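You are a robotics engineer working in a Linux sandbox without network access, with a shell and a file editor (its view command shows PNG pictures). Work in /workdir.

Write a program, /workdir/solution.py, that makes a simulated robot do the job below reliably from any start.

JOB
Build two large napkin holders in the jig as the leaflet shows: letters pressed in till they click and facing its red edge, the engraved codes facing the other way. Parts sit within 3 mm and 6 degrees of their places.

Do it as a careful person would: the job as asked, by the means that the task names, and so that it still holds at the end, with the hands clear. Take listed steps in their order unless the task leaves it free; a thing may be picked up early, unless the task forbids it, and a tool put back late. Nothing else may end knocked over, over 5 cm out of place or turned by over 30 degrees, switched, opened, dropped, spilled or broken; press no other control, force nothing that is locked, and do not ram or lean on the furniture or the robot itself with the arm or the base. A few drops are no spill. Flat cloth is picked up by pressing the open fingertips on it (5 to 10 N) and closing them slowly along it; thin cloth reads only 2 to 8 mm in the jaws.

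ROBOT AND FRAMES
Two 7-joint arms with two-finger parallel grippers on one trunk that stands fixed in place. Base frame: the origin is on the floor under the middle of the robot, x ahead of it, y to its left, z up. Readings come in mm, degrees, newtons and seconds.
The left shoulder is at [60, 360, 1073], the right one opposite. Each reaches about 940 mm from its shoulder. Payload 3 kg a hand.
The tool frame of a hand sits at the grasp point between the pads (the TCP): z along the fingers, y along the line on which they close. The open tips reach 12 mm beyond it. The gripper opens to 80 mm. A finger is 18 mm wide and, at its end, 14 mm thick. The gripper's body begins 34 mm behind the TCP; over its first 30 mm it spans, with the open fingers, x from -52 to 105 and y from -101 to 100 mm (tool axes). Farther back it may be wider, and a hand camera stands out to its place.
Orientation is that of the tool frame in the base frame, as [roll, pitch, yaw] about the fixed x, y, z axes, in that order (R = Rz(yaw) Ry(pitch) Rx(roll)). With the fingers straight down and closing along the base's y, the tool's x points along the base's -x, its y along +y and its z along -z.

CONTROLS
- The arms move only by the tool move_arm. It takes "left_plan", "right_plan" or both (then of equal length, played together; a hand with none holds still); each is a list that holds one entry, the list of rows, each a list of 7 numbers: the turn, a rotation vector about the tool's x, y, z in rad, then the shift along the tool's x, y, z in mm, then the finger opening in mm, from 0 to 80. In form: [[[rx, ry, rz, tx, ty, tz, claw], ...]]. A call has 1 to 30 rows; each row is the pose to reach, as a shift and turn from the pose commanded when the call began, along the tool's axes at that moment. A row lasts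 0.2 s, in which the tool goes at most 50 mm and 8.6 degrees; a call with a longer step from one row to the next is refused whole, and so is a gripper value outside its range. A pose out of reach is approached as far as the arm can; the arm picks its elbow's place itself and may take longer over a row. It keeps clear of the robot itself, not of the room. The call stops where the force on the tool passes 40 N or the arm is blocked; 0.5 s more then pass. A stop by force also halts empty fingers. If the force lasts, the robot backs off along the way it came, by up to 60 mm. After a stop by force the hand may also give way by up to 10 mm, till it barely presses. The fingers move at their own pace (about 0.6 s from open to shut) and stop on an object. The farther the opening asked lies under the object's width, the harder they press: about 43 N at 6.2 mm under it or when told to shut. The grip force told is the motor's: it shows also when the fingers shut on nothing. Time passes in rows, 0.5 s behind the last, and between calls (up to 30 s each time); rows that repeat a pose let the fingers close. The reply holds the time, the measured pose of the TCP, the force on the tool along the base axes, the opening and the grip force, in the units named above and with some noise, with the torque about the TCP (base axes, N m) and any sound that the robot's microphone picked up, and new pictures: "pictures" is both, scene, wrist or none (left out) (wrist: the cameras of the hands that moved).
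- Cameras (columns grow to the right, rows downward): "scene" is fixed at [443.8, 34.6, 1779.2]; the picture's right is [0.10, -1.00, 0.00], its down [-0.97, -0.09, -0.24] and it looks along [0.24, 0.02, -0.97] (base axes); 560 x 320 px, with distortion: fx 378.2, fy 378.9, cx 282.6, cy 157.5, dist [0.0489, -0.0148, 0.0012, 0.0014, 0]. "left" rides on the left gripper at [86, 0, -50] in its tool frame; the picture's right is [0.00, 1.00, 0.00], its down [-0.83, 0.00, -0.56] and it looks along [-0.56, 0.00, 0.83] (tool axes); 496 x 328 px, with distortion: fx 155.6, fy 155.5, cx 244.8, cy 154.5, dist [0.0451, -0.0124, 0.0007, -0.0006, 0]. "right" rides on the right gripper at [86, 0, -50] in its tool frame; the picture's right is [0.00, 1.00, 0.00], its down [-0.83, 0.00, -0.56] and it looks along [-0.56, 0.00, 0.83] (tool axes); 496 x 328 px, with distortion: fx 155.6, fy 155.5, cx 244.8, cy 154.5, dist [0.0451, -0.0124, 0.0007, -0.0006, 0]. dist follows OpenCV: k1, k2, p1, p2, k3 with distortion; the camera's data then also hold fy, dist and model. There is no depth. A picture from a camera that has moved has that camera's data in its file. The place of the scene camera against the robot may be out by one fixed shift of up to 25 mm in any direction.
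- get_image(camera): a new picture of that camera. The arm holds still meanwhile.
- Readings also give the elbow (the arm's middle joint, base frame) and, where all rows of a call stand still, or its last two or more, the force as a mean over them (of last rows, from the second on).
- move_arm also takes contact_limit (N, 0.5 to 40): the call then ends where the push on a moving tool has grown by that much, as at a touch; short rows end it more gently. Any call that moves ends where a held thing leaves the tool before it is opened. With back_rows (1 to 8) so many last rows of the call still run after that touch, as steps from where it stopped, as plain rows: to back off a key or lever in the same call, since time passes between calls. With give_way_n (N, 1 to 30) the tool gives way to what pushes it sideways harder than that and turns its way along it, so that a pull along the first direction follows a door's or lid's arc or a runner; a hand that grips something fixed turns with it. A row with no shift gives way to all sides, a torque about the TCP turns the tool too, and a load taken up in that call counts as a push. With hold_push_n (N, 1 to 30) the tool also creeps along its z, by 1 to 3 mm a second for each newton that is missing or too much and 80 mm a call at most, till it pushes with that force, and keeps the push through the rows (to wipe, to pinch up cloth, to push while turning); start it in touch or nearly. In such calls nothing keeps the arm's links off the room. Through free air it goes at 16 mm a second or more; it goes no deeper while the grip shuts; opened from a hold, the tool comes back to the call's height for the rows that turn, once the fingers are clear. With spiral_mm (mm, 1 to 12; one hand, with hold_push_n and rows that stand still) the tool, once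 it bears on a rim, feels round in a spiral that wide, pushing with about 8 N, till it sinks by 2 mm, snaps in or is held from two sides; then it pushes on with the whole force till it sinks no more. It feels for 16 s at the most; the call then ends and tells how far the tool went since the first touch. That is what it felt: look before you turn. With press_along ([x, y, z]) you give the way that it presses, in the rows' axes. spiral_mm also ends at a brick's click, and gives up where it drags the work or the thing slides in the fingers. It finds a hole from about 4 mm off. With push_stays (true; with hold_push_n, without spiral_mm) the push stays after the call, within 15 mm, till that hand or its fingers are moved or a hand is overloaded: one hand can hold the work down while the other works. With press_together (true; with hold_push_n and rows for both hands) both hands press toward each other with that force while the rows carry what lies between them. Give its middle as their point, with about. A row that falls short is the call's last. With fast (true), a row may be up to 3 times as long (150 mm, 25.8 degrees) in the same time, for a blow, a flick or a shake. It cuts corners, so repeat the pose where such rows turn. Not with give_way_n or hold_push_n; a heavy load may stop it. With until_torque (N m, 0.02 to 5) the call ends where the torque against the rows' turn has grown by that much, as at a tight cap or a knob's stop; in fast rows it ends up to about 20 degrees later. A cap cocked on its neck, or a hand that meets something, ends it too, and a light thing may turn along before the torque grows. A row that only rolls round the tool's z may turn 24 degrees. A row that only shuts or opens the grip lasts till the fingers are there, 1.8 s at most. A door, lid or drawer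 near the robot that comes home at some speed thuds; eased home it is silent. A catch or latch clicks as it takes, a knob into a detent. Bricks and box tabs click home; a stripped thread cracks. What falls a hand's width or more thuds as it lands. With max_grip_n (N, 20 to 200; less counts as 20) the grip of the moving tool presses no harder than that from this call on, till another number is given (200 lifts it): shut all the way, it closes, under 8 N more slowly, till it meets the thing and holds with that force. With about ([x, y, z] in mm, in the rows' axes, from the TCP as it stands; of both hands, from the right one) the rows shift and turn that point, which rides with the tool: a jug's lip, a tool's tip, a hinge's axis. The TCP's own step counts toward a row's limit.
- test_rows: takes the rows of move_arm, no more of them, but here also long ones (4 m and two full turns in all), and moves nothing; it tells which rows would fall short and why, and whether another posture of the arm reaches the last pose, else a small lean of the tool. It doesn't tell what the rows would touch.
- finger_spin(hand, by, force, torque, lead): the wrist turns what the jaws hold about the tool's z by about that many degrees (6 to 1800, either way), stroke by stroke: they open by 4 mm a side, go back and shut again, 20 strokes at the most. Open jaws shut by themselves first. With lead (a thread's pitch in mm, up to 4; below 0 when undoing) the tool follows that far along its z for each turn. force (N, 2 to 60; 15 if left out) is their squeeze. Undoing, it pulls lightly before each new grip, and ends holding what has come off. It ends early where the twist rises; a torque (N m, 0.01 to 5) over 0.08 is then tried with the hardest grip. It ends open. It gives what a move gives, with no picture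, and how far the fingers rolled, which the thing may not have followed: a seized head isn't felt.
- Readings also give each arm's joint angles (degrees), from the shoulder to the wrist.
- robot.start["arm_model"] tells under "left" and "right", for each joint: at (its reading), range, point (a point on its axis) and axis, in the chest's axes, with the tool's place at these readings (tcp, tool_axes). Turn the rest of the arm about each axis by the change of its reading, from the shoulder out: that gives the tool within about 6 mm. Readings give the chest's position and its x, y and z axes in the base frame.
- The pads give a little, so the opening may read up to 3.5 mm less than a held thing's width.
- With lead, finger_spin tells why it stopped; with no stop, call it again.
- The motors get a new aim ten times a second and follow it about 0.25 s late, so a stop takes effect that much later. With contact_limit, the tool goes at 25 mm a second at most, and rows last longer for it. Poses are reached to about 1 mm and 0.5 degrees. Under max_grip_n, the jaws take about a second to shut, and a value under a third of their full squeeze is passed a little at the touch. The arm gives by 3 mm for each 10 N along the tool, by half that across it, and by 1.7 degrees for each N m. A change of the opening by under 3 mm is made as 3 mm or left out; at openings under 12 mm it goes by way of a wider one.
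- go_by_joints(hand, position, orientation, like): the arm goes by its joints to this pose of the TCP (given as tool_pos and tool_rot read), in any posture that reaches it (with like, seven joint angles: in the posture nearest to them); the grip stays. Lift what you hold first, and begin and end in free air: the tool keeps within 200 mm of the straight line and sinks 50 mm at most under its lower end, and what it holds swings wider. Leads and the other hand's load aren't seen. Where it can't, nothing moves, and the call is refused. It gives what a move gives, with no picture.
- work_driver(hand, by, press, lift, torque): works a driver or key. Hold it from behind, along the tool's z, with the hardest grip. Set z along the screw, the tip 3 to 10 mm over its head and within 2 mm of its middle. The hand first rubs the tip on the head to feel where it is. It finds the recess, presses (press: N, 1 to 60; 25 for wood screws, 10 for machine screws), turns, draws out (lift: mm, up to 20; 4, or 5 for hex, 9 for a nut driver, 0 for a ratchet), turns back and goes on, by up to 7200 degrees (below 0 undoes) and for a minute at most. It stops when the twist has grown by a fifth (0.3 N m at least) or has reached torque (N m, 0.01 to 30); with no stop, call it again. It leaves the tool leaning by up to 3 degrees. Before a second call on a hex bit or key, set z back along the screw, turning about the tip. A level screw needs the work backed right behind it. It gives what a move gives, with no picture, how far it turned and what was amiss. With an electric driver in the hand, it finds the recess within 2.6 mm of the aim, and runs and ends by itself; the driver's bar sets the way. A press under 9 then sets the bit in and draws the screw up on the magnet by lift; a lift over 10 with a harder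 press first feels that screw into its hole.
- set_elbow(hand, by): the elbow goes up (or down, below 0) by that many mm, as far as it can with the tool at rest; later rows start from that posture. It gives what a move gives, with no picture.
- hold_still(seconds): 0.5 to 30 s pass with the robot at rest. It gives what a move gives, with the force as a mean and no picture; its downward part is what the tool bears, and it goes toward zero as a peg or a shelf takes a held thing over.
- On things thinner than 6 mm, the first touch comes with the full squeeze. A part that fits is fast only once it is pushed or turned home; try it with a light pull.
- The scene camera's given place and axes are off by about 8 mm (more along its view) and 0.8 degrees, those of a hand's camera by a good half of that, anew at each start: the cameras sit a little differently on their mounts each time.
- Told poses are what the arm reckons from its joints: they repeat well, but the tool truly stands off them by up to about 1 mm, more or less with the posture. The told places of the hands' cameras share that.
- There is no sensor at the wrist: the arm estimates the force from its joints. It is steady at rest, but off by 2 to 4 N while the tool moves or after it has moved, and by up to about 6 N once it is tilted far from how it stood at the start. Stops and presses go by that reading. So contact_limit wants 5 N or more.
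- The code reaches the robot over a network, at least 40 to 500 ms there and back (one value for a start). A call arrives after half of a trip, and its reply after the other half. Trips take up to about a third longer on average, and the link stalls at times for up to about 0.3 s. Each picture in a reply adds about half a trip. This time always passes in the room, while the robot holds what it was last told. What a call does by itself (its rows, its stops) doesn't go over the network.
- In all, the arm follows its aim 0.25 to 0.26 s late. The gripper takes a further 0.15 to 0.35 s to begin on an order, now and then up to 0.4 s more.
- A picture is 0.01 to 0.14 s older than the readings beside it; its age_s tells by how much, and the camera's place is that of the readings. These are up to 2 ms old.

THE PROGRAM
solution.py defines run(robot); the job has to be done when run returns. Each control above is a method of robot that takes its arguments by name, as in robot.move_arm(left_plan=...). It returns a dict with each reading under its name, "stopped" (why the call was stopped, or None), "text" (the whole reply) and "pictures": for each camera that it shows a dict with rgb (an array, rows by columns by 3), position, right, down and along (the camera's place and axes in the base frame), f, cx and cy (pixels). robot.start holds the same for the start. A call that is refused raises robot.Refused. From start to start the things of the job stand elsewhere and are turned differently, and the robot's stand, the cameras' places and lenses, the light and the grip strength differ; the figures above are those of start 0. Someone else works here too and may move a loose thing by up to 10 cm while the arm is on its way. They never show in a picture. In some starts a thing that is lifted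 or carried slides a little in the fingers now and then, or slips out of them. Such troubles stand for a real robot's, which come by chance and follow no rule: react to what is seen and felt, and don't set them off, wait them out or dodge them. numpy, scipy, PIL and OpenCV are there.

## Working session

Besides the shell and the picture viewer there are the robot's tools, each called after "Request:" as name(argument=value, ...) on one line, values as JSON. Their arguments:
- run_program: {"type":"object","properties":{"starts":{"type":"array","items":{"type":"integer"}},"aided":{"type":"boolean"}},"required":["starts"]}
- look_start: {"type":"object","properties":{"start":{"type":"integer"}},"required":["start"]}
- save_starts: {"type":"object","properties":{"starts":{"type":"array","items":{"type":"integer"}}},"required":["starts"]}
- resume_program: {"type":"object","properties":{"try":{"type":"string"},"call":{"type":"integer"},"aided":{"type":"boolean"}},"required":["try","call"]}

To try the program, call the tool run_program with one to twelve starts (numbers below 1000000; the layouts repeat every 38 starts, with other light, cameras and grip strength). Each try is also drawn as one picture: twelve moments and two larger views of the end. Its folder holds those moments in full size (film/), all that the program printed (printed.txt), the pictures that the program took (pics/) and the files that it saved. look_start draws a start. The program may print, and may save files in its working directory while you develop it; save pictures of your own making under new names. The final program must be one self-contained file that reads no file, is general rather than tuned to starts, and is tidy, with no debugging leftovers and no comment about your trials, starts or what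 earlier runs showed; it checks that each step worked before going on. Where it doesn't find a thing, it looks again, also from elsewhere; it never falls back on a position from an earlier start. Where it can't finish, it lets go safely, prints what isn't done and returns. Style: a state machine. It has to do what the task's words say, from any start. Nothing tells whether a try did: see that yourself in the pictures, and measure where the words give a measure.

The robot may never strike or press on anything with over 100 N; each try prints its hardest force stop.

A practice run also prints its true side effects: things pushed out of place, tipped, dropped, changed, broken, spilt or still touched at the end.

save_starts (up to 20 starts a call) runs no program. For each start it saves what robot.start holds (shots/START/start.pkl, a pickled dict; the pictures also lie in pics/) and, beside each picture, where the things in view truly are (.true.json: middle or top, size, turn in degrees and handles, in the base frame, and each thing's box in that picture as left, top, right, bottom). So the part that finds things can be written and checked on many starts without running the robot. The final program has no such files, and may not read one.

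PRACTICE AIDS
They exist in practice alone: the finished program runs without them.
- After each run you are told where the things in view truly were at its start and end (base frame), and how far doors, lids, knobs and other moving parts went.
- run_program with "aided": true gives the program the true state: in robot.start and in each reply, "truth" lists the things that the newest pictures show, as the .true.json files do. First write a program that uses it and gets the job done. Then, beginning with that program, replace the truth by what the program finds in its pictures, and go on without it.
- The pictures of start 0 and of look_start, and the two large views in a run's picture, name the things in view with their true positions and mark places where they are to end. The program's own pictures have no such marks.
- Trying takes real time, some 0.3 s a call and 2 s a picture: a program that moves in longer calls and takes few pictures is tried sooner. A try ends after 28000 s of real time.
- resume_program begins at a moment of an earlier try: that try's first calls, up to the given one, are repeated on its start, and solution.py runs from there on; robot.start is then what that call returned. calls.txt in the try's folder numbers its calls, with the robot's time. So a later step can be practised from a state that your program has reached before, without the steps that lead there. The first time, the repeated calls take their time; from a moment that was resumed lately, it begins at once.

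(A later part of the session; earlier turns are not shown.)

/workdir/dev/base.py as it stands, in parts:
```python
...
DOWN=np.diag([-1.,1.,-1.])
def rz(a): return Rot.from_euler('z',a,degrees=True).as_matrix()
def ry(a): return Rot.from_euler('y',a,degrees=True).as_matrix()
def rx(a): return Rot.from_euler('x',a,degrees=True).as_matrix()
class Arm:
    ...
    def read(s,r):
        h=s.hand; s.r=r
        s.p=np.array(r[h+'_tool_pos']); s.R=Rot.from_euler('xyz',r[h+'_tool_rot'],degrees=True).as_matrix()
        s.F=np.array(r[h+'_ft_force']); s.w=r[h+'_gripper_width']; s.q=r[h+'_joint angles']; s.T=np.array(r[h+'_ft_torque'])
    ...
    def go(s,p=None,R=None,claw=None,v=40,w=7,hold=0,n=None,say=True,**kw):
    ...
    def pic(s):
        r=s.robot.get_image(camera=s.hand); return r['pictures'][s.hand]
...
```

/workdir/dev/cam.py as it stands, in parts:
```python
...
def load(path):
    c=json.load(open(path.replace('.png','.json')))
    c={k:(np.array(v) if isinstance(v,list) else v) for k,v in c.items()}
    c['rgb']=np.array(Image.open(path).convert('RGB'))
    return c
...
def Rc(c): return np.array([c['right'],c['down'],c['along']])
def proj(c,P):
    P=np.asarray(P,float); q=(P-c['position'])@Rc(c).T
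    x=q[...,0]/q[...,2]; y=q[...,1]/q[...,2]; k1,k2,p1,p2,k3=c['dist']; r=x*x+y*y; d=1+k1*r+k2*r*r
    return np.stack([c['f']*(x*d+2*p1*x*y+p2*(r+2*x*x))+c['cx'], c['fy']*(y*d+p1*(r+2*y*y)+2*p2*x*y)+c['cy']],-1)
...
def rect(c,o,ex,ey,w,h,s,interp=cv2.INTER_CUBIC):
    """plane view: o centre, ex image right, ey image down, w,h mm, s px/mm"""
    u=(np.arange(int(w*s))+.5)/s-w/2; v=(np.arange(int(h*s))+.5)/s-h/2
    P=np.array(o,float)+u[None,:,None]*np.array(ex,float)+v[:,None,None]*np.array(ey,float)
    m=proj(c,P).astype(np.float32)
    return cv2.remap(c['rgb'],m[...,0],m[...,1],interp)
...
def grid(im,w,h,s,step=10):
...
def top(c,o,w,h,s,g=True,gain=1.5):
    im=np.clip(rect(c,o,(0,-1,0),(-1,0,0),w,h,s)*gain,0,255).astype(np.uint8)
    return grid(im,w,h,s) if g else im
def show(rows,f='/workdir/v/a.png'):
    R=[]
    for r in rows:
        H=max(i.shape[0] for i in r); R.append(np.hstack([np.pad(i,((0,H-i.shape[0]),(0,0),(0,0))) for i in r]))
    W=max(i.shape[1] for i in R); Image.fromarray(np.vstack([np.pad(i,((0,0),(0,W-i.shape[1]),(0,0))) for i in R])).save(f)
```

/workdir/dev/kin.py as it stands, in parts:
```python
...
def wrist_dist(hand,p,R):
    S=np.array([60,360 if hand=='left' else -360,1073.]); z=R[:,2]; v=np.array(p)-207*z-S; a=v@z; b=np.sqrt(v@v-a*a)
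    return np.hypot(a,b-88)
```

View /workdir/v/a.png

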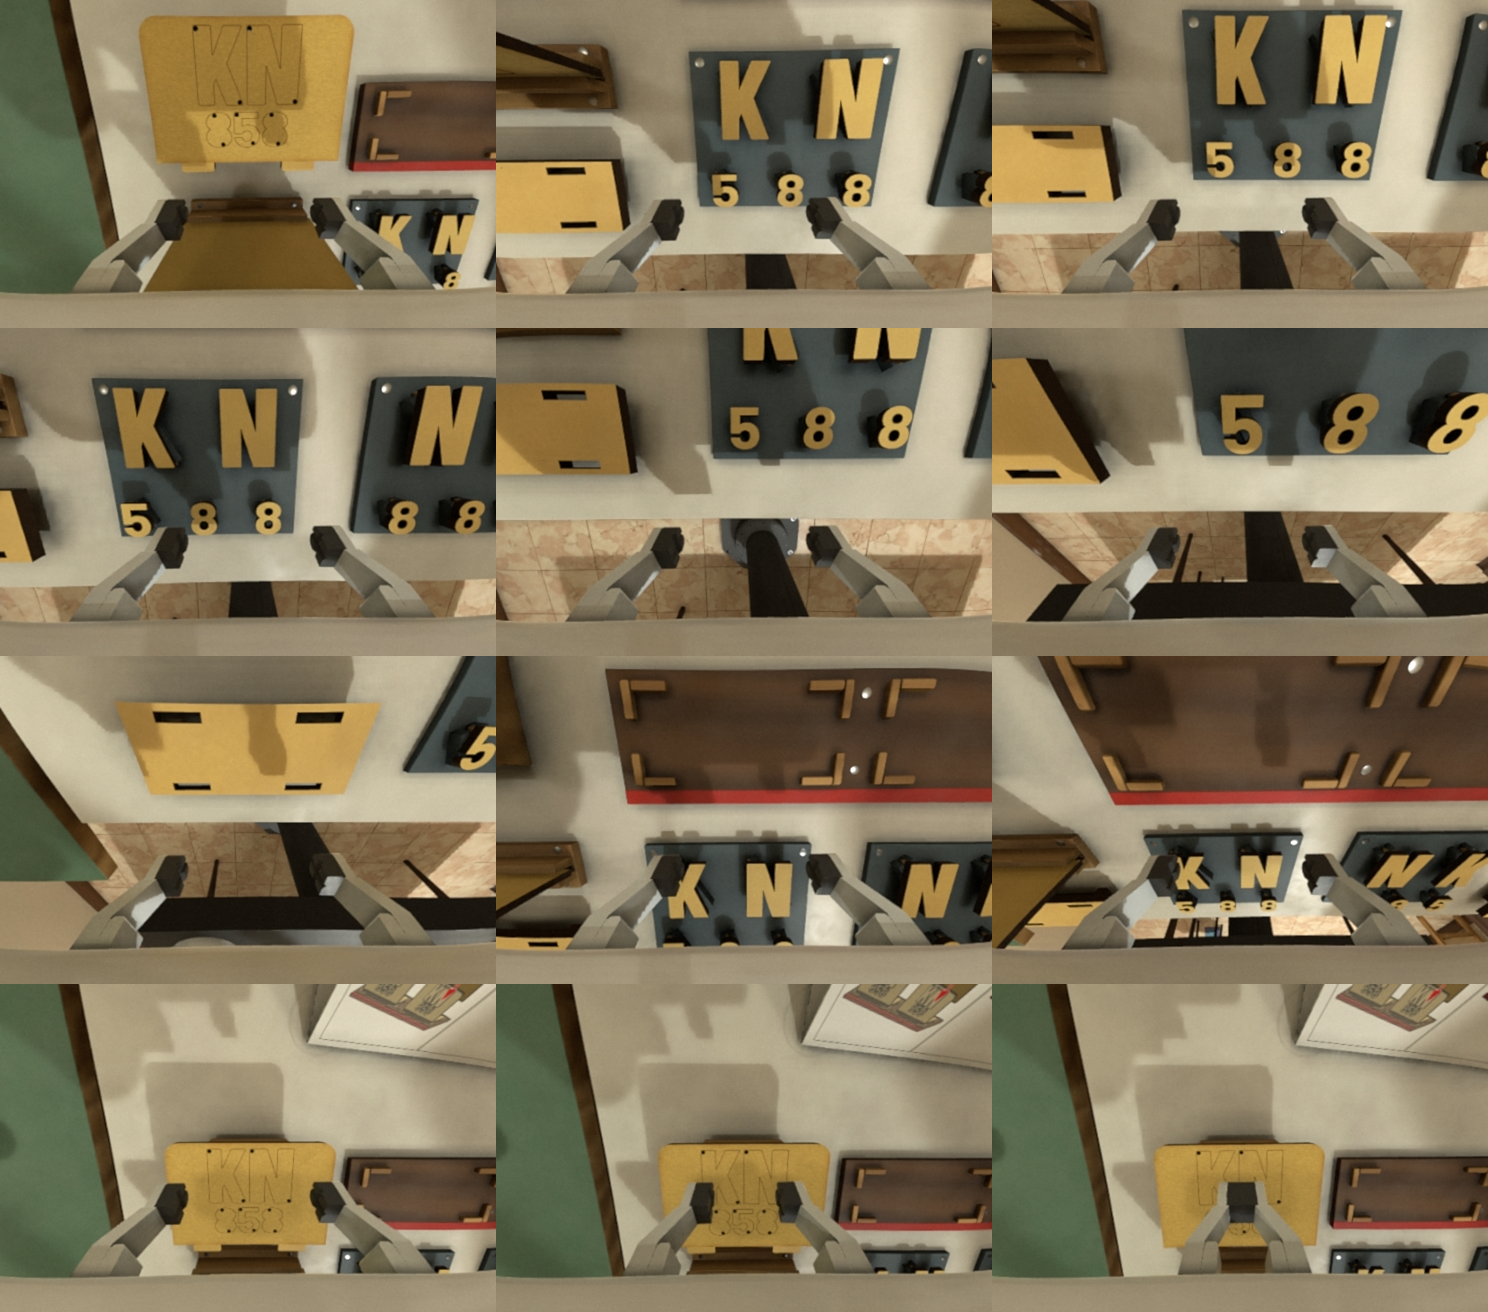

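```bash
cd /workdir; cat >> dev/cam.py <<'E'
from scipy.spatial.transform import Rotation as Rot
def fix(c,x):
    """x: rot vec (deg) and shift (mm) in camera axes"""
    R=Rc(c); U,_,Vt=np.linalg.svd(R); R=U@Vt
    R2=Rot.from_rotvec(np.radians(x[:3])).as_matrix().T@R
    d=dict(c); d['right'],d['down'],d['along']=R2; d['position']=c['position']+np.array(x[3:6])@R
    return d
def lin(rgb): return (rgb.astype(np.float32)/255)**2.2
def blob(c,uv,rad,gam=1.0):
    g=(c['rgb'][...,:2].astype(np.float32).mean(2)/255)**gam
    u,v=np.round(uv).astype(int); r=int(rad*2.2+4)
    if u<r or v<r or u>=496-r or v>=328-r: return None
    w=cv2.GaussianBlur(g,(0,0),rad*.5)[v-r:v+r+1,u-r:u+r+1]; j,i=np.unravel_index(w.argmin(),w.shape); cu,cv=u-r+i,v-r+j
    yy,xx=np.mgrid[:328,:496]
    for _ in range(5):
        d=np.hypot(xx-cu,yy-cv); bg=np.median(g[(d>rad+2)&(d<rad+4)]); m=d<rad+2
        a=1-g/bg; pk=a[m].max(); wt=np.clip(a-.3*pk,0,None)*m
        cu,cv=(wt*xx).sum()/wt.sum(),(wt*yy).sum()/wt.sum()
    return np.array([cu,cv]) if pk>.4 else None
E
cat > dev/ba.py <<'E'
import sys; sys.path.insert(0,'/workdir/dev')
from cam import *
from scipy.optimize import least_squares
np.set_printoptions(precision=2,suppress=True,linewidth=160)
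log=pickle.load(open('/workdir/dev/log36.pkl','rb'))
H=np.array([[-38.2,43.2],[-9.1,-3.8],[-1.9,43.3],[32,-3.7],[-28.6,-13.2],[-22.8,-35.4],[-11.8,-12.7],[.7,-34.5],[14.8,-13],[20.5,-35.3]])
H=(H-[-3,0])*1.035
P=np.c_[728+H[:,1],270-H[:,0],np.full(10,799.5)]
x=np.zeros(6); 
c=log[0]['cam']
from scipy.spatial import cKDTree
ids=list(range(20))
def find(c,P):
    uv=proj(c,P); g=c['rgb'][...,:2].astype(np.float32).mean(2); d=(cv2.GaussianBlur(g,(0,0),4)-cv2.GaussianBlur(g,(0,0),1))
    best=max(((sum(d[int(np.clip(v+dv,0,327)),int(np.clip(u+du,0,495))] for u,v in uv.round()),du,dv) for du in range(-12,13) for dv in range(-12,13)))
    return [blob(c,q+best[1:],1.7*155/np.linalg.norm(p-c['position'])) for q,p in zip(uv,P)]
obs=[find(log[i]['cam'],P) for i in ids]
def res(v,free=False):
    Q=np.c_[v[6:26].reshape(10,2),np.full(10,v[26])]; r=[]
    for k,i in enumerate(ids):
        c=fix(log[i]['cam'],v[:6])
        if free: c=fix(c,v[27+6*k:33+6*k])
        uv=proj(c,Q); r+=[uv[j]-o for j,o in enumerate(obs[k]) if o is not None]
    r=np.concatenate(r)
    if free: r=np.r_[r,(v[27:].reshape(-1,6)/[.05,.05,.05,.15,.15,.15]).ravel()*.08]
    return r
s=least_squares(res,np.r_[x,P[:,:2].ravel(),799.5],loss='soft_l1',f_scale=.3)
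print('cam',s.x[:6],'z',s.x[26],'rms',np.sqrt(np.mean(s.fun**2)),np.median(abs(s.fun)))
s=least_squares(res,np.r_[s.x,np.zeros(6*len(ids))],args=(True,),loss='soft_l1',f_scale=.2)
print('cam',s.x[:6],'z',s.x[26],'rms',np.sqrt(np.mean(s.fun[:-120]**2)),np.median(abs(s.fun[:-120])))
print(s.x[27:].reshape(-1,6)); Q=s.x[6:26].reshape(10,2); print(np.c_[270-Q[:,1],Q[:,0]-728])
np.save('/workdir/dev/x36.npy',s.x[:6])
E
python3 dev/ba.py
```

```text
cam [ 0.3   0.43  0.46 -3.47  4.38  0.16] z 798.7859859800997 rms 0.3370976099395017 0.158539435721039
cam [ 0.15  0.18  0.35 -2.78  4.28 -0.58] z 799.0654546067649 rms 0.06802169203902202 0.03313684287234864
[[ 0.02 -0.01 -0.02 -0.09 -0.06 -0.07]
 [-0.08 -0.05  0.01 -0.17  0.44 -0.1 ]
 [-0.01  0.02 -0.01  0.07  0.12 -0.14]
 [ 0.01 -0.05  0.   -0.07 -0.06  0.07]
 [ 0.07  0.    0.    0.01 -0.16 -0.12]
 [-0.02 -0.03  0.03 -0.05  0.09  0.03]
 [ 0.    0.14  0.01  0.37 -0.05  0.1 ]
 [ 0.03  0.01  0.01  0.06 -0.06 -0.14]
 [ 0.04  0.03  0.03  0.13 -0.12 -0.11]
 [-0.01  0.02  0.    0.02  0.03 -0.1 ]
 [-0.01 -0.03  0.01 -0.07 -0.01  0.03]
 [-0.05  0.07 -0.    0.3   0.1   0.08]
 [-0.05  0.08 -0.04  0.16  0.    0.08]
 [-0.03  0.06  0.09  0.4  -0.02  0.18]
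 [ 0.02 -0.05 -0.01 -0.12  0.01 -0.08]
 [-0.04 -0.03 -0.01 -0.19 -0.09  0.4 ]
 [ 0.03 -0.07 -0.05 -0.5  -0.13 -0.05]
 [ 0.01 -0.01 -0.07 -0.22  0.11 -0.12]
 [ 0.07 -0.05 -0.01  0.02  0.01 -0.08]
 [-0.02  0.    0.01 -0.01 -0.03  0.3 ]]
[[-36.75  49.31]
 [ -6.89   0.45]
 [  0.83  49.29]
 [ 35.78   0.35]
 [-27.17  -9.06]
 [-21.15 -32.26]
 [ -9.74  -8.66]
 [  3.21 -31.47]
 [ 17.86  -9.11]
 [ 23.86 -32.28]]
```

```bash
cd /workdir; cat > dev/d36.py <<'E'
import sys; sys.path.insert(0,'/workdir/dev')
from cam import *
np.set_printoptions(precision=2,suppress=True,linewidth=160)
log=pickle.load(open('/workdir/dev/log36.pkl','rb')); X=np.load('/workdir/dev/x36.npy')
C=lambda i: fix(log[i]['cam'],X)
L5=lambda n: fix(load(f'/workdir/runs/005_start36/pics/{n:03d}_left.png'),X)
E
python3 - <<'E'
import sys; sys.path.insert(0,'/workdir/dev')
from d36 import *
show([[top(C(38),(690,45,752),200,110,4.4),top(L5(44),(690,45,752),200,110,4.4)],[top(C(36),(505,270,762.5),200,80,4.4),top(L5(23),(505,270,762.5),200,80,4.4)],[top(C(40),(690,-45,752),400,110,4.4)]])
E
```

```text
(no output)
```

View /workdir/v/a.png

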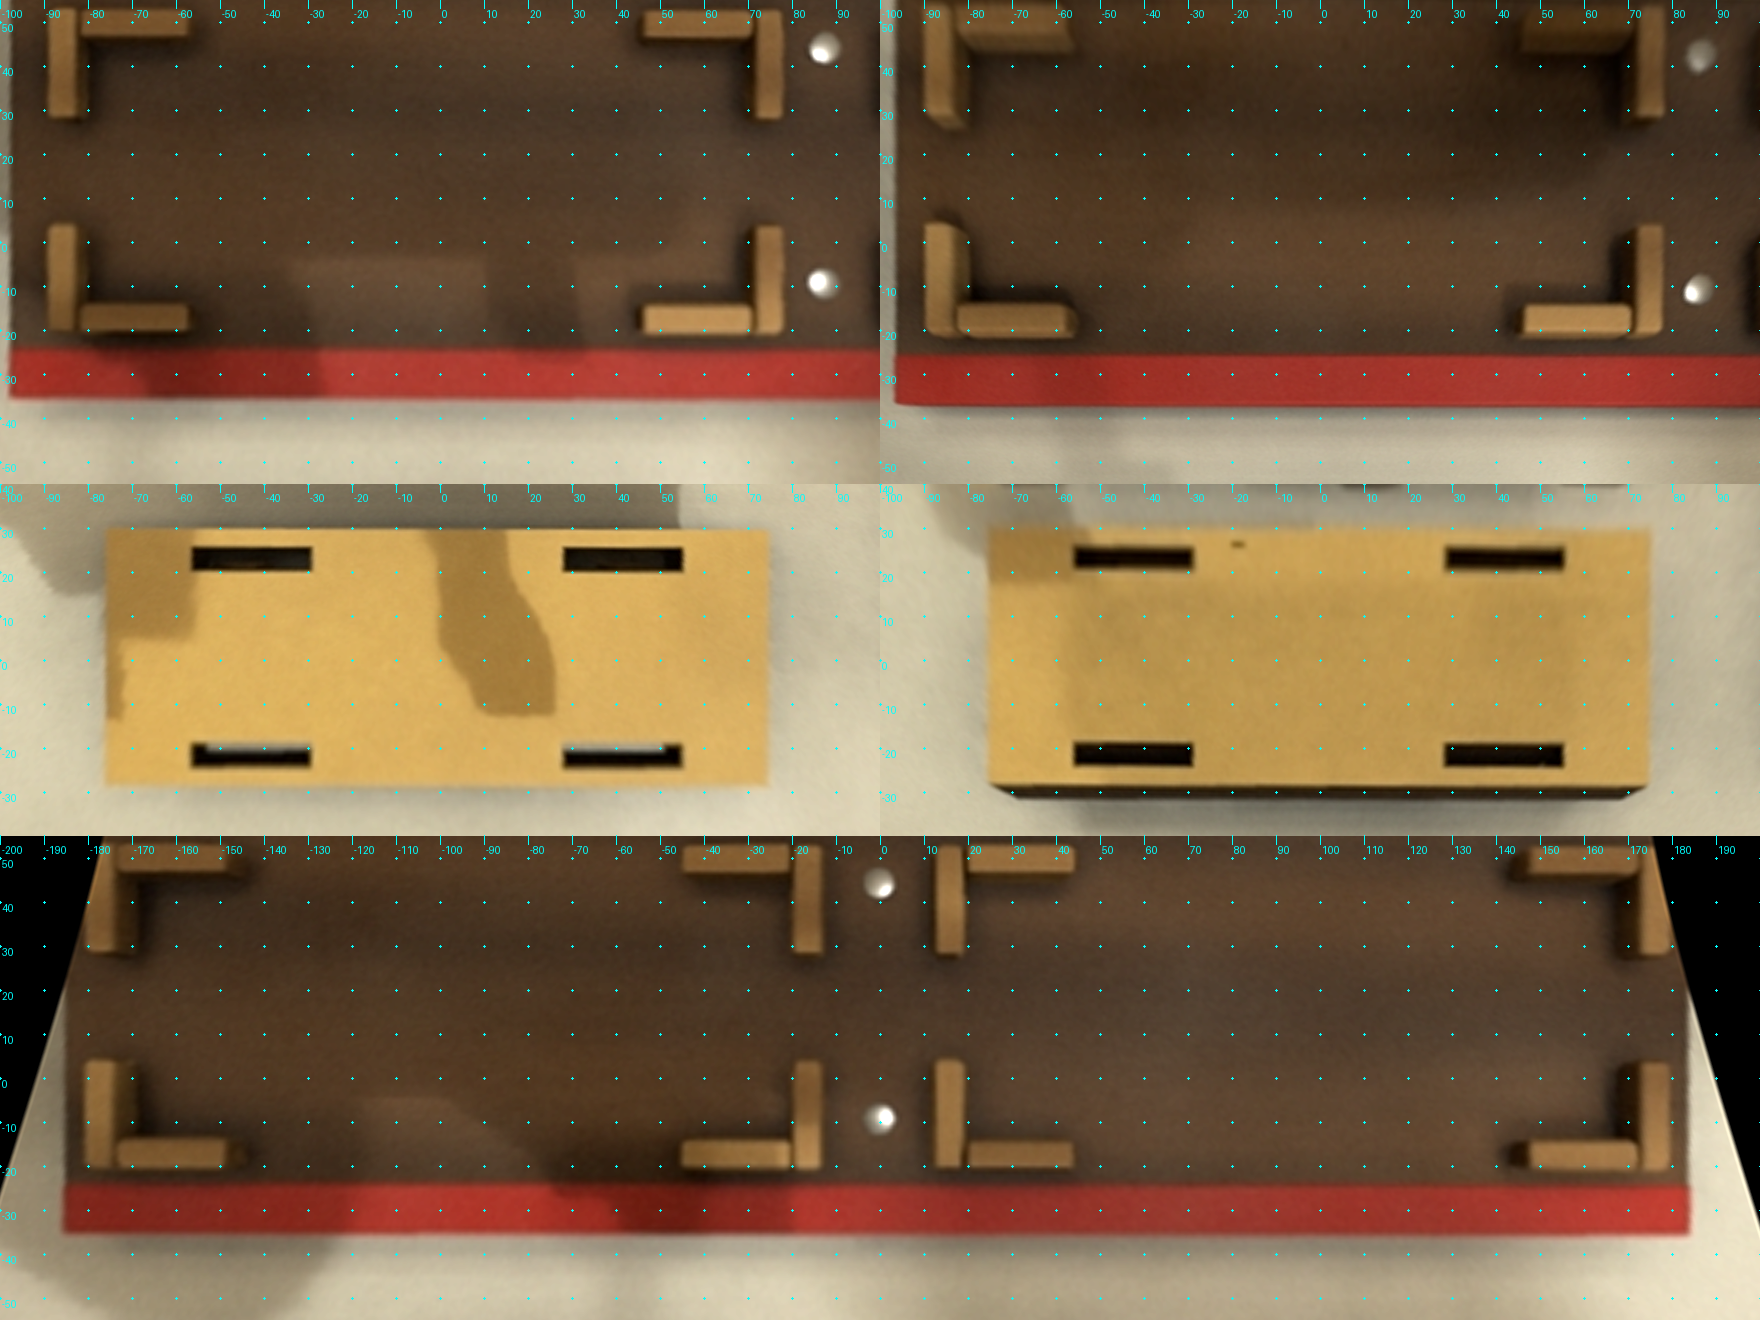

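```bash
cd /workdir; cat > dev/reach.py <<'E'
import sys,json; sys.path.insert(0,'/workdir/dev')
from base import *; from kin import *
from collections import defaultdict
lay=defaultdict(list)
for s in range(38):
    t=json.load(open(f'/workdir/shots/{s}/pics/000_scene.true.json'))['things'][0]['centre']; lay[(t[0],t[1]-315)].append(s)
def plate(x,y,gy,gz,lim,leans=range(0,91,5)):
    best=None
    for th in np.arange(0,30,.5):
        c=[(wrist_dist('left',np.array([x,y,752])+ry(-th)@[0,gy,gz],ry(-th)@rx(-ph)@DOWN),ph) for ph in leans]
        if min(c)[0]<lim: return float(th),min(c)[1]
def foot(x,y,gy,lim,leans):
    for th in np.arange(0,40,.5):
        c=[(wrist_dist('left',np.array([x-29,y,750])+ry(-th)@[29,gy,12],ry(-th)@rx(-ph)@DOWN),ph) for ph in leans]
        if min(c)[0]<lim: return float(th),min(c)[1]
if __name__=='__main__':
  for (fx,cy),ss in sorted(lay.items()):
    y=96-abs(cy); x=fx+200
    print(fx,cy,ss,'foot',foot(x,y,0,716,[0]),foot(x,y,0,716,range(0,31,5)),foot(x,y,30,716,range(0,46,5)),'front',plate(x-22,y,0,102,716,[0]),plate(x-22,y,60,102,716),'rear',plate(x+22,y,0,102,716,[0]),plate(x+22,y,0,102,716,range(0,36,5)),plate(x+22,y,60,102,716))
E
python3 dev/reach.py
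```

```text
505.0 -95.0 [9] foot (0.0, 0) (0.0, 30) (0.0, 45) front (0.0, 0) (0.0, 55) rear (0.0, 0) (0.0, 35) (0.0, 55)
505.0 -45.0 [19, 23, 36] foot (0.0, 0) (0.0, 30) (0.0, 40) front (0.0, 0) (0.0, 50) rear (0.0, 0) (0.0, 35) (0.0, 50)
505.0 5.0 [33] foot (0.0, 0) (0.0, 30) (0.0, 40) front (0.0, 0) (0.0, 45) rear (0.0, 0) (0.0, 35) (0.0, 45)
505.0 105.0 [5] foot (0.0, 0) (0.0, 30) (0.0, 45) front (0.0, 0) (0.0, 55) rear (0.0, 0) (0.0, 35) (0.0, 55)
555.0 -95.0 [32] foot (0.0, 0) (0.0, 30) (0.0, 45) front (0.0, 0) (0.0, 55) rear (0.0, 0) (0.0, 35) (0.0, 55)
555.0 -45.0 [2, 21, 37] foot (0.0, 0) (0.0, 30) (0.0, 40) front (0.0, 0) (0.0, 50) rear (0.0, 0) (0.0, 35) (0.0, 50)
555.0 5.0 [1, 27, 35] foot (0.0, 0) (0.0, 30) (0.0, 40) front (0.0, 0) (0.0, 45) rear (0.0, 0) (0.0, 35) (0.0, 45)
555.0 55.0 [22, 31] foot (0.0, 0) (0.0, 30) (0.0, 45) front (0.0, 0) (0.0, 50) rear (0.0, 0) (0.0, 35) (0.0, 50)
555.0 105.0 [7, 16] foot (0.0, 0) (0.0, 30) (0.0, 45) front (0.0, 0) (0.0, 55) rear (1.0, 0) (0.0, 35) (0.0, 55)
605.0 -95.0 [11, 13, 26] foot (10.0, 0) (0.0, 30) (0.0, 45) front (1.0, 0) (0.0, 55) rear (9.5, 0) (1.0, 35) (0.0, 55)
605.0 -45.0 [10, 14, 15, 18, 20] foot (3.5, 0) (0.0, 30) (0.0, 40) front (0.0, 0) (0.0, 50) rear (5.0, 0) (0.0, 35) (0.0, 50)
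605.0 5.0 [8, 24] foot (0.0, 0) (0.0, 30) (0.0, 40) front (0.0, 0) (0.0, 45) rear (2.0, 0) (0.0, 35) (0.0, 45)
605.0 55.0 [0, 3] foot (4.5, 0) (0.0, 30) (0.0, 45) front (0.0, 0) (0.0, 50) rear (6.0, 0) (0.0, 35) (0.0, 50)
605.0 105.0 [12, 28, 29] foot (11.5, 0) (1.0, 30) (0.0, 45) front (2.0, 0) (0.0, 55) rear (10.5, 0) (2.0, 35) (0.0, 55)
655.0 -45.0 [6, 25, 34] foot (18.5, 0) (12.0, 30) (8.5, 35) front (6.0, 0) (0.0, 50) rear (15.0, 0) (9.5, 35) (6.0, 40)
655.0 5.0 [4, 30] foot (13.5, 0) (8.0, 30) (5.5, 30) front (3.0, 0) (0.0, 45) rear (12.0, 0) (7.0, 35) (4.5, 35)
655.0 55.0 [17] foot (20.0, 0) (13.0, 30) (9.5, 35) front (7.0, 0) (0.0, 50) rear (16.0, 0) (10.0, 35) (6.5, 40)
```

```bash
cd /workdir; cat > dev/e4.py <<'E'
def run(robot):
    L=Arm(robot,'left'); R=Arm(robot,'right')
    L.go([450,450,1050],DOWN,say=False)
    log=[]
    def v(A,p,Rm=DOWN,tag='',**k):
        A.go(p,Rm,hold=2,say=False,**k); c=A.pic(); log.append(dict(tag=tag,cam=c,p=A.p,R=A.R,w=A.w,q=A.q))
    R.go([520,-520,1000],DOWN,say=False,claw=0)
    R.go([520,-520,900],rz(90)@DOWN,say=False); R.go([520,-520,900],rz(180)@DOWN,say=False); print(R.q)
    for tx,ty in [(0,0),(0,0),(0,8),(0,15),(0,22),(0,30),(10,0),(20,0)]:
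        Rm=rx(tx)@ry(-ty)@rz(180)@DOWN
        R.go([505,-480,765],Rm,say=False,hold=2); F0=R.F
        R.go([505,-480,745],Rm,say=False,v=1.5,contact_limit=5); s=R.r['stopped']; z1=R.p[2]; F1=R.F
        R.read(robot.hold_still(seconds=.5))
        print(tx,ty,'z',z1,R.p[2],'F',F0[2],F1[2],R.F[2],R.r['right_tool_rot'],R.r['time_s'])
        R.go([505,-480,765],Rm,say=False)
    print(s)
    R.go([505,-500,850],rz(180)@DOWN,say=False,claw=80)
    R.go([505,-520,850],rz(90)@DOWN,say=False)
    Rs=rz(90)@ry(-25)@DOWN
    v(R,[505,-455,790],Rs); v(R,[505,-455,770],Rs);v(R,[505,-470,850],Rs)
    R.go([670,-500,900],Rs,say=False)
    v(R,[672,-455,835],Rs)
    R.go([670,-500,950],Rs,say=False)
    v(R,[740,-360,830],DOWN) if 0 else 0
    R.go([670,-500,950],rz(180)@DOWN,say=False)
    v(R,[650,-360,930],ry(-22)@rz(180)@DOWN)
    pickle.dump(log,open('log.pkl','wb'))
E
cat dev/base.py dev/e4.py > solution.py
```

```text
(no output)
```

Request:
run_program(starts=[36])

```text
start 36: the program ran to its end; ended at 84 s after 51 calls; force stops 0; side effects: none; picture: runs/009_start36/film.png
truly, at the start (base frame, mm): large slotted foot middle [505.0, 270.0, 758.0], turned -90.0 degrees; large engraved plate middle [595.0, 270.0, 804.0], turned -90.0 degrees; large drilled plate middle [728.0, 270.0, 797.0], turned -90.0 degrees; large slotted foot middle [505.0, -360.0, 758.0], turned -90.0 degrees; large engraved plate middle [595.0, -360.0, 804.0], turned -90.0 degrees; large drilled plate middle [728.0, -360.0, 797.0], turned -90.0 degrees; large letter k middle [576.0, 96.0, 755.0], turned -90.0 degrees; large letter n middle [576.0, 24.0, 755.0], turned -90.0 degrees; large digit eight middle [508.0, 60.0, 755.0], turned -90.0 degrees;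 large digit five middle [508.0, 112.0, 755.0], turned -90.0 degrees; large digit eight middle [508.0, 8.0, 755.0], turned -90.0 degrees; large letter k middle [576.0, -186.0, 755.0], turned -90.0 degrees; large letter n middle [576.0, -114.0, 755.0], turned -90.0 degrees; large digit eight middle [508.0, -98.0, 755.0], turned -90.0 degrees; large digit five middle [508.0, -202.0, 755.0], turned -90.0 degrees; large digit eight middle [508.0, -150.0, 755.0], turned -90.0 degrees
truly, at the end (base frame, mm): large slotted foot middle [505.0, 270.0, 758.0], turned -90.0 degrees; large engraved plate middle [595.0, 270.0, 804.0], turned -90.0 degrees; large drilled plate middle [728.0, 270.0, 797.0], turned -90.0 degrees; large slotted foot middle [505.0, -360.0, 758.0], turned -90.0 degrees; large engraved plate middle [595.0, -360.0, 804.0], turned -90.0 degrees; large drilled plate middle [728.0, -360.0, 797.0], turned -90.0 degrees; large letter k middle [576.0, 96.0, 755.0], turned -90.0 degrees; large letter n middle [576.0, 24.0, 755.0], turned -90.0 degrees; large digit eight middle [508.0, 60.0, 755.0], turned -90.0 degrees; large digit five middle [508.0, 112.0, 755.0], turned -90.0 degrees; large digit eight middle [508.0, 8.0, 755.0], turned -90.0 degrees; large letter k middle [576.0, -186.0, 755.0], turned -90.0 degrees; large letter n middle [576.0, -114.0, 755.0], turned -90.0 degrees; large digit eight middle [508.0, -98.0, 755.0], turned -90.0 degrees; large digit five middle [508.0, -202.0, 755.0], turned -90.0 degrees; large digit eight middle [508.0, -150.0, 755.0], turned -90.0 degrees
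[-14.3, 6.1, -4.7, 139.9, 1.0, 34.0, -199.8]
0 0 z 752.3 752.3 F 0.7 -0.5 -0.5 [180.0, 0.0, -0.2] 17.2
0 0 z 752.7 752.7 F -1.6 0.9 0.9 [-180.0, 0.0, -0.2] 23.6
0 8 z 753.8 753.8 F -0.8 0.3 0.3 [179.8, -8.0, -0.1] 30.2
0 15 z 756.0 755.9 F 2.1 2.4 2.5 [179.9, -14.8, 0.0] 36.0
0 22 z 755.1 755.1 F 2.5 2.5 2.5 [179.8, -22.0, 0.1] 42.1
0 30 z 757.6 757.7 F 2.3 2.4 2.4 [-179.7, -29.5, 0.1] 48.1
10 0 z 754.9 754.9 F 0.1 2.1 2.2 [-170.1, 0.0, -0.4] 55.0
20 0 z 756.8 756.8 F 1.8 0.4 0.3 [-159.7, -0.1, 0.3] 61.0
stopped in row 8 (right hand): the force on the tool changed by as much as was asked; the commanded pose now lies on the row's line, as far along as the tool got
```

```bash
cd /workdir; python3 - <<'E'
import sys; sys.path.insert(0,'/workdir/dev')
from d36 import *
import glob
lg=pickle.load(open(sorted(glob.glob('runs/*/log.pkl'))[-1],'rb'))
g=lambda a,box,s,rot=True: np.array(Image.fromarray(np.clip(a*1.6,0,255).astype(np.uint8)).crop(box).rotate(180*rot).resize(((box[2]-box[0])*s,(box[3]-box[1])*s),Image.BICUBIC))
show([[g(lg[1]['cam']['rgb'],(110,60,390,200),3),g(lg[3]['cam']['rgb'],(110,40,390,180),3)],[top(C(1),(675,270+42,799.3),45,30,12),top(C(14),(675,270+42,799.3),45,30,12),top(L5(16),(675,270+42,799.3),45,30,12)],[g(log[42]['cam']['rgb'],(120,180,200,260),5,0),g(log[42]['cam']['rgb'],(295,180,375,260),5,0),g(log[51]['cam']['rgb'],(205,180,285,260),5,0)]])
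E
```

```text
(no output)
```

View /workdir/v/a.png

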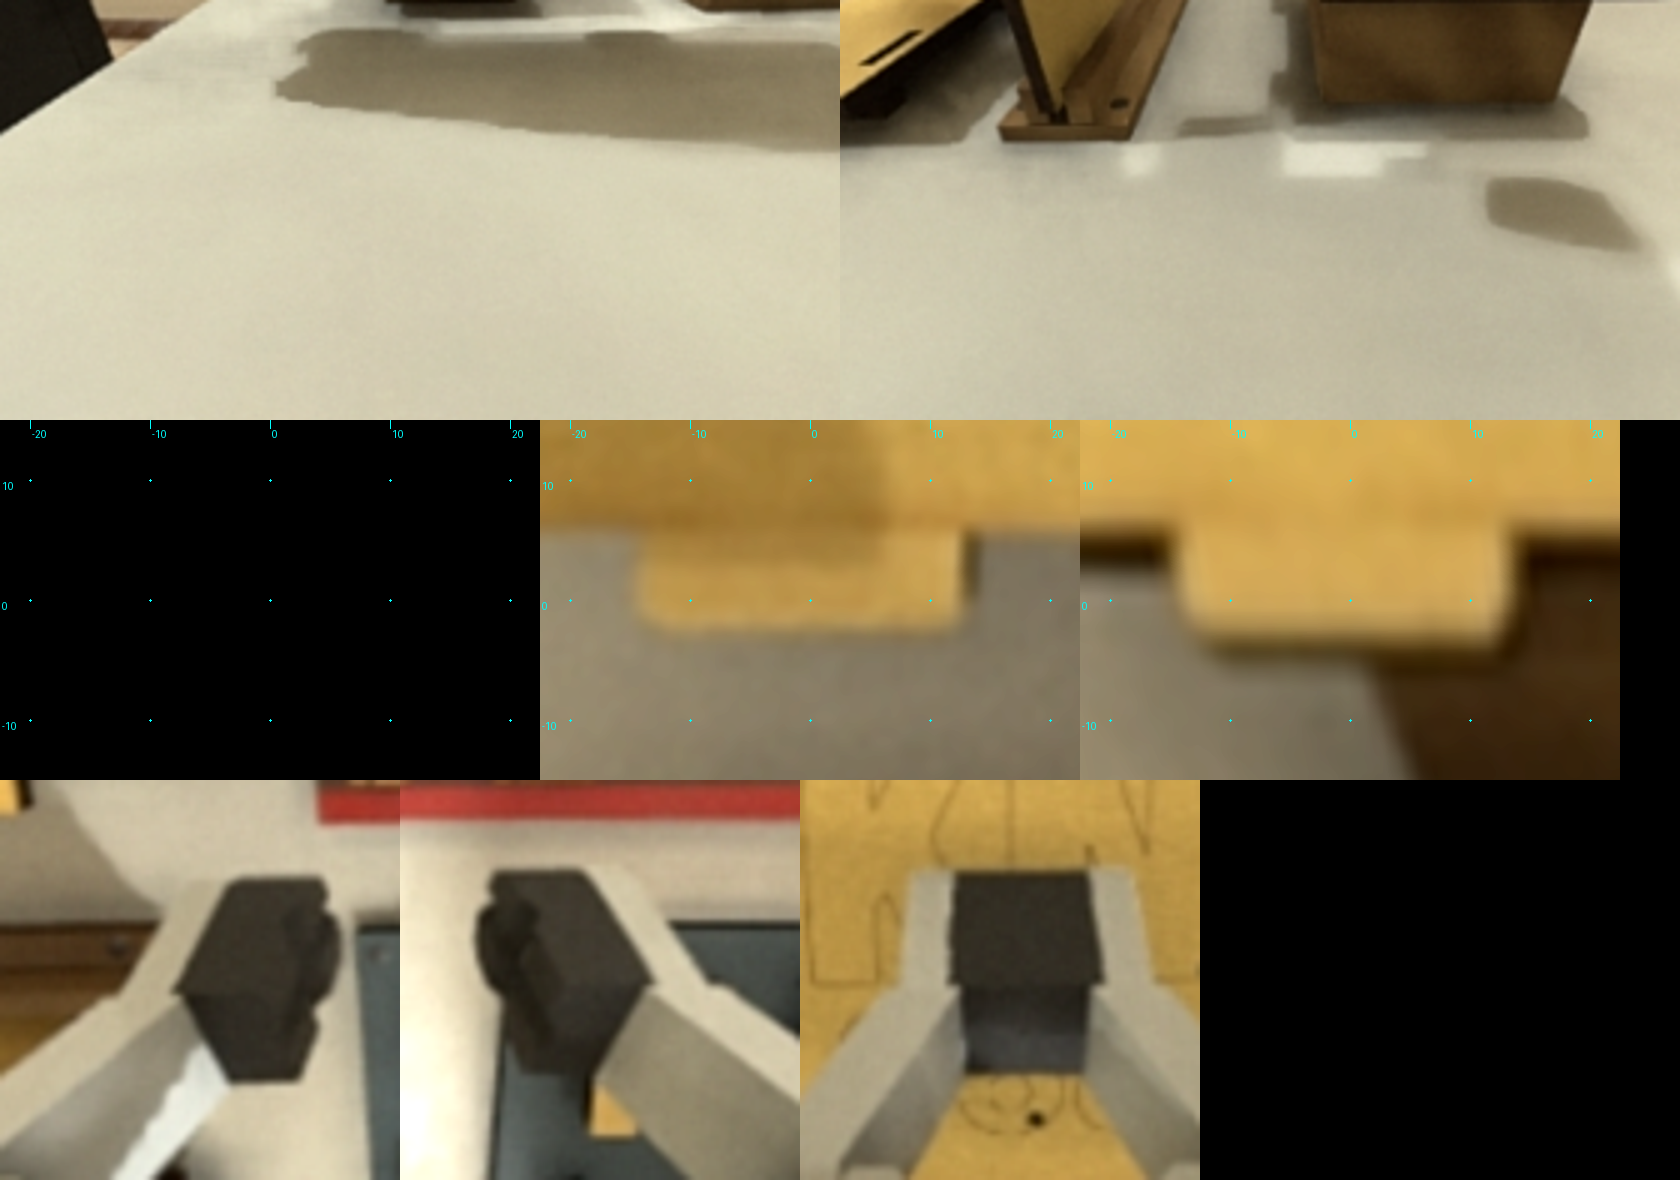

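```bash
cd /workdir; cat > dev/shapes.py <<'E'
import sys; sys.path.insert(0,'/workdir/dev')
from d36 import *
from scipy.optimize import least_squares, minimize
from scipy import ndimage as ndi
HO=np.array([[-36.75,49.31],[-6.89,.45],[.83,49.29],[35.78,.35],[-27.17,-9.06],[-21.15,-32.26],[-9.74,-8.66],[3.21,-31.47],[17.86,-9.11],[23.86,-32.28]])
P=np.c_[728+HO[:,1],270-HO[:,0],np.full(10,799.07)]
ims=[];S=10
for c in [C(i) for i in (0,1,2,3,5,7,8,9,10,11,12,13,14,15,16,17,18)]+[L5(6)]:
    uv=proj(c,P); o=[blob(c,q,1.7*155/np.linalg.norm(p-c['position'])) for q,p in zip(uv,P)]
    k=[j for j in range(10) if o[j] is not None]
    s=least_squares(lambda x:np.r_[(proj(fix(c,x),P[k])-np.array([o[j] for j in k])).ravel(),x*[.5,.5,.5,.1,.1,.1]],np.zeros(6))
    im=rect(fix(c,s.x),(728,270,799.07),(0,-1,0),(-1,0,0),170,130,S).astype(np.float32); im[im.sum(2)==0]=np.nan; ims.append(im/np.nanmedian(im[400:900,500:1200,0])*200)
M=np.nan_to_num(np.nanmedian(ims,0)); np.save('/workdir/dev/plate_mean.npy',M)
# characters
out={}
for name,c0,ids in [('K',(576,96),(20,21,22,23,24)),('N',(576,24),(23,24,25)),('5',(508,112),(26,27,28)),('8',(508,60),(29,30,31))]:
    best=None
    for z in np.arange(758,762.1,.25):
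        g=[rect(C(i),(*c0,z),(0,-1,0),(-1,0,0),50,64,S)[...,0].astype(np.float32) for i in ids]
        g=[np.clip(a/np.percentile(a,92),.25,.7) for a in g]; e=np.var(g,0).mean()
        if best is None or e<best[0]: best=(e,z)
    z=759.7; print(name,best)
    g=[rect(C(i),(*c0,z),(0,-1,0),(-1,0,0),50,64,S)[...,0].astype(np.float32) for i in ids]
    ref=g[0]; acc=[]
    for a in g:
        W=np.eye(2,3,dtype=np.float32); _,W=cv2.findTransformECC(np.clip(ref,50,130),np.clip(a,50,130),W,cv2.MOTION_TRANSLATION); print(W[:,2]/S,end='')
        a=cv2.warpAffine(a,W,a.shape[::-1],flags=cv2.INTER_LINEAR+cv2.WARP_INVERSE_MAP)
        hi=ndi.maximum_filter(a,31); lo=ndi.minimum_filter(a,31); acc.append(np.where(hi-lo>60,(a-lo)/(hi-lo+1e-3),a>95))
    out[name]=np.mean(acc,0); print()
pickle.dump(out,open('/workdir/dev/chars_mean.pkl','wb'))
show([[grid(np.clip(M,0,255).astype(np.uint8)[::1,::1],170,130,10)],[np.repeat((a*255).astype(np.uint8)[...,None],3,2)[40:600,40:460] for a in out.values()]])
E
python3 dev/shapes.py 2>&1 | grep -v Warn
```

```text
K (np.float32(0.0024815088), np.float64(760.0))
[ 0. -0.][ 0.2  -0.04][0.15 0.37][-0.16 -0.21][-0.03 -0.02]
N (np.float32(0.0021043888), np.float64(759.5))
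[-0. -0.][0.09 0.2 ][-0.09  0.41]
5 (np.float32(0.0062438655), np.float64(760.0))
[-0. -0.][-0.11  0.45][0.55 0.03]
8 (np.float32(0.006042839), np.float64(759.25))
[ 0. -0.][0.02 0.99][ 0.26 -0.3 ]
```

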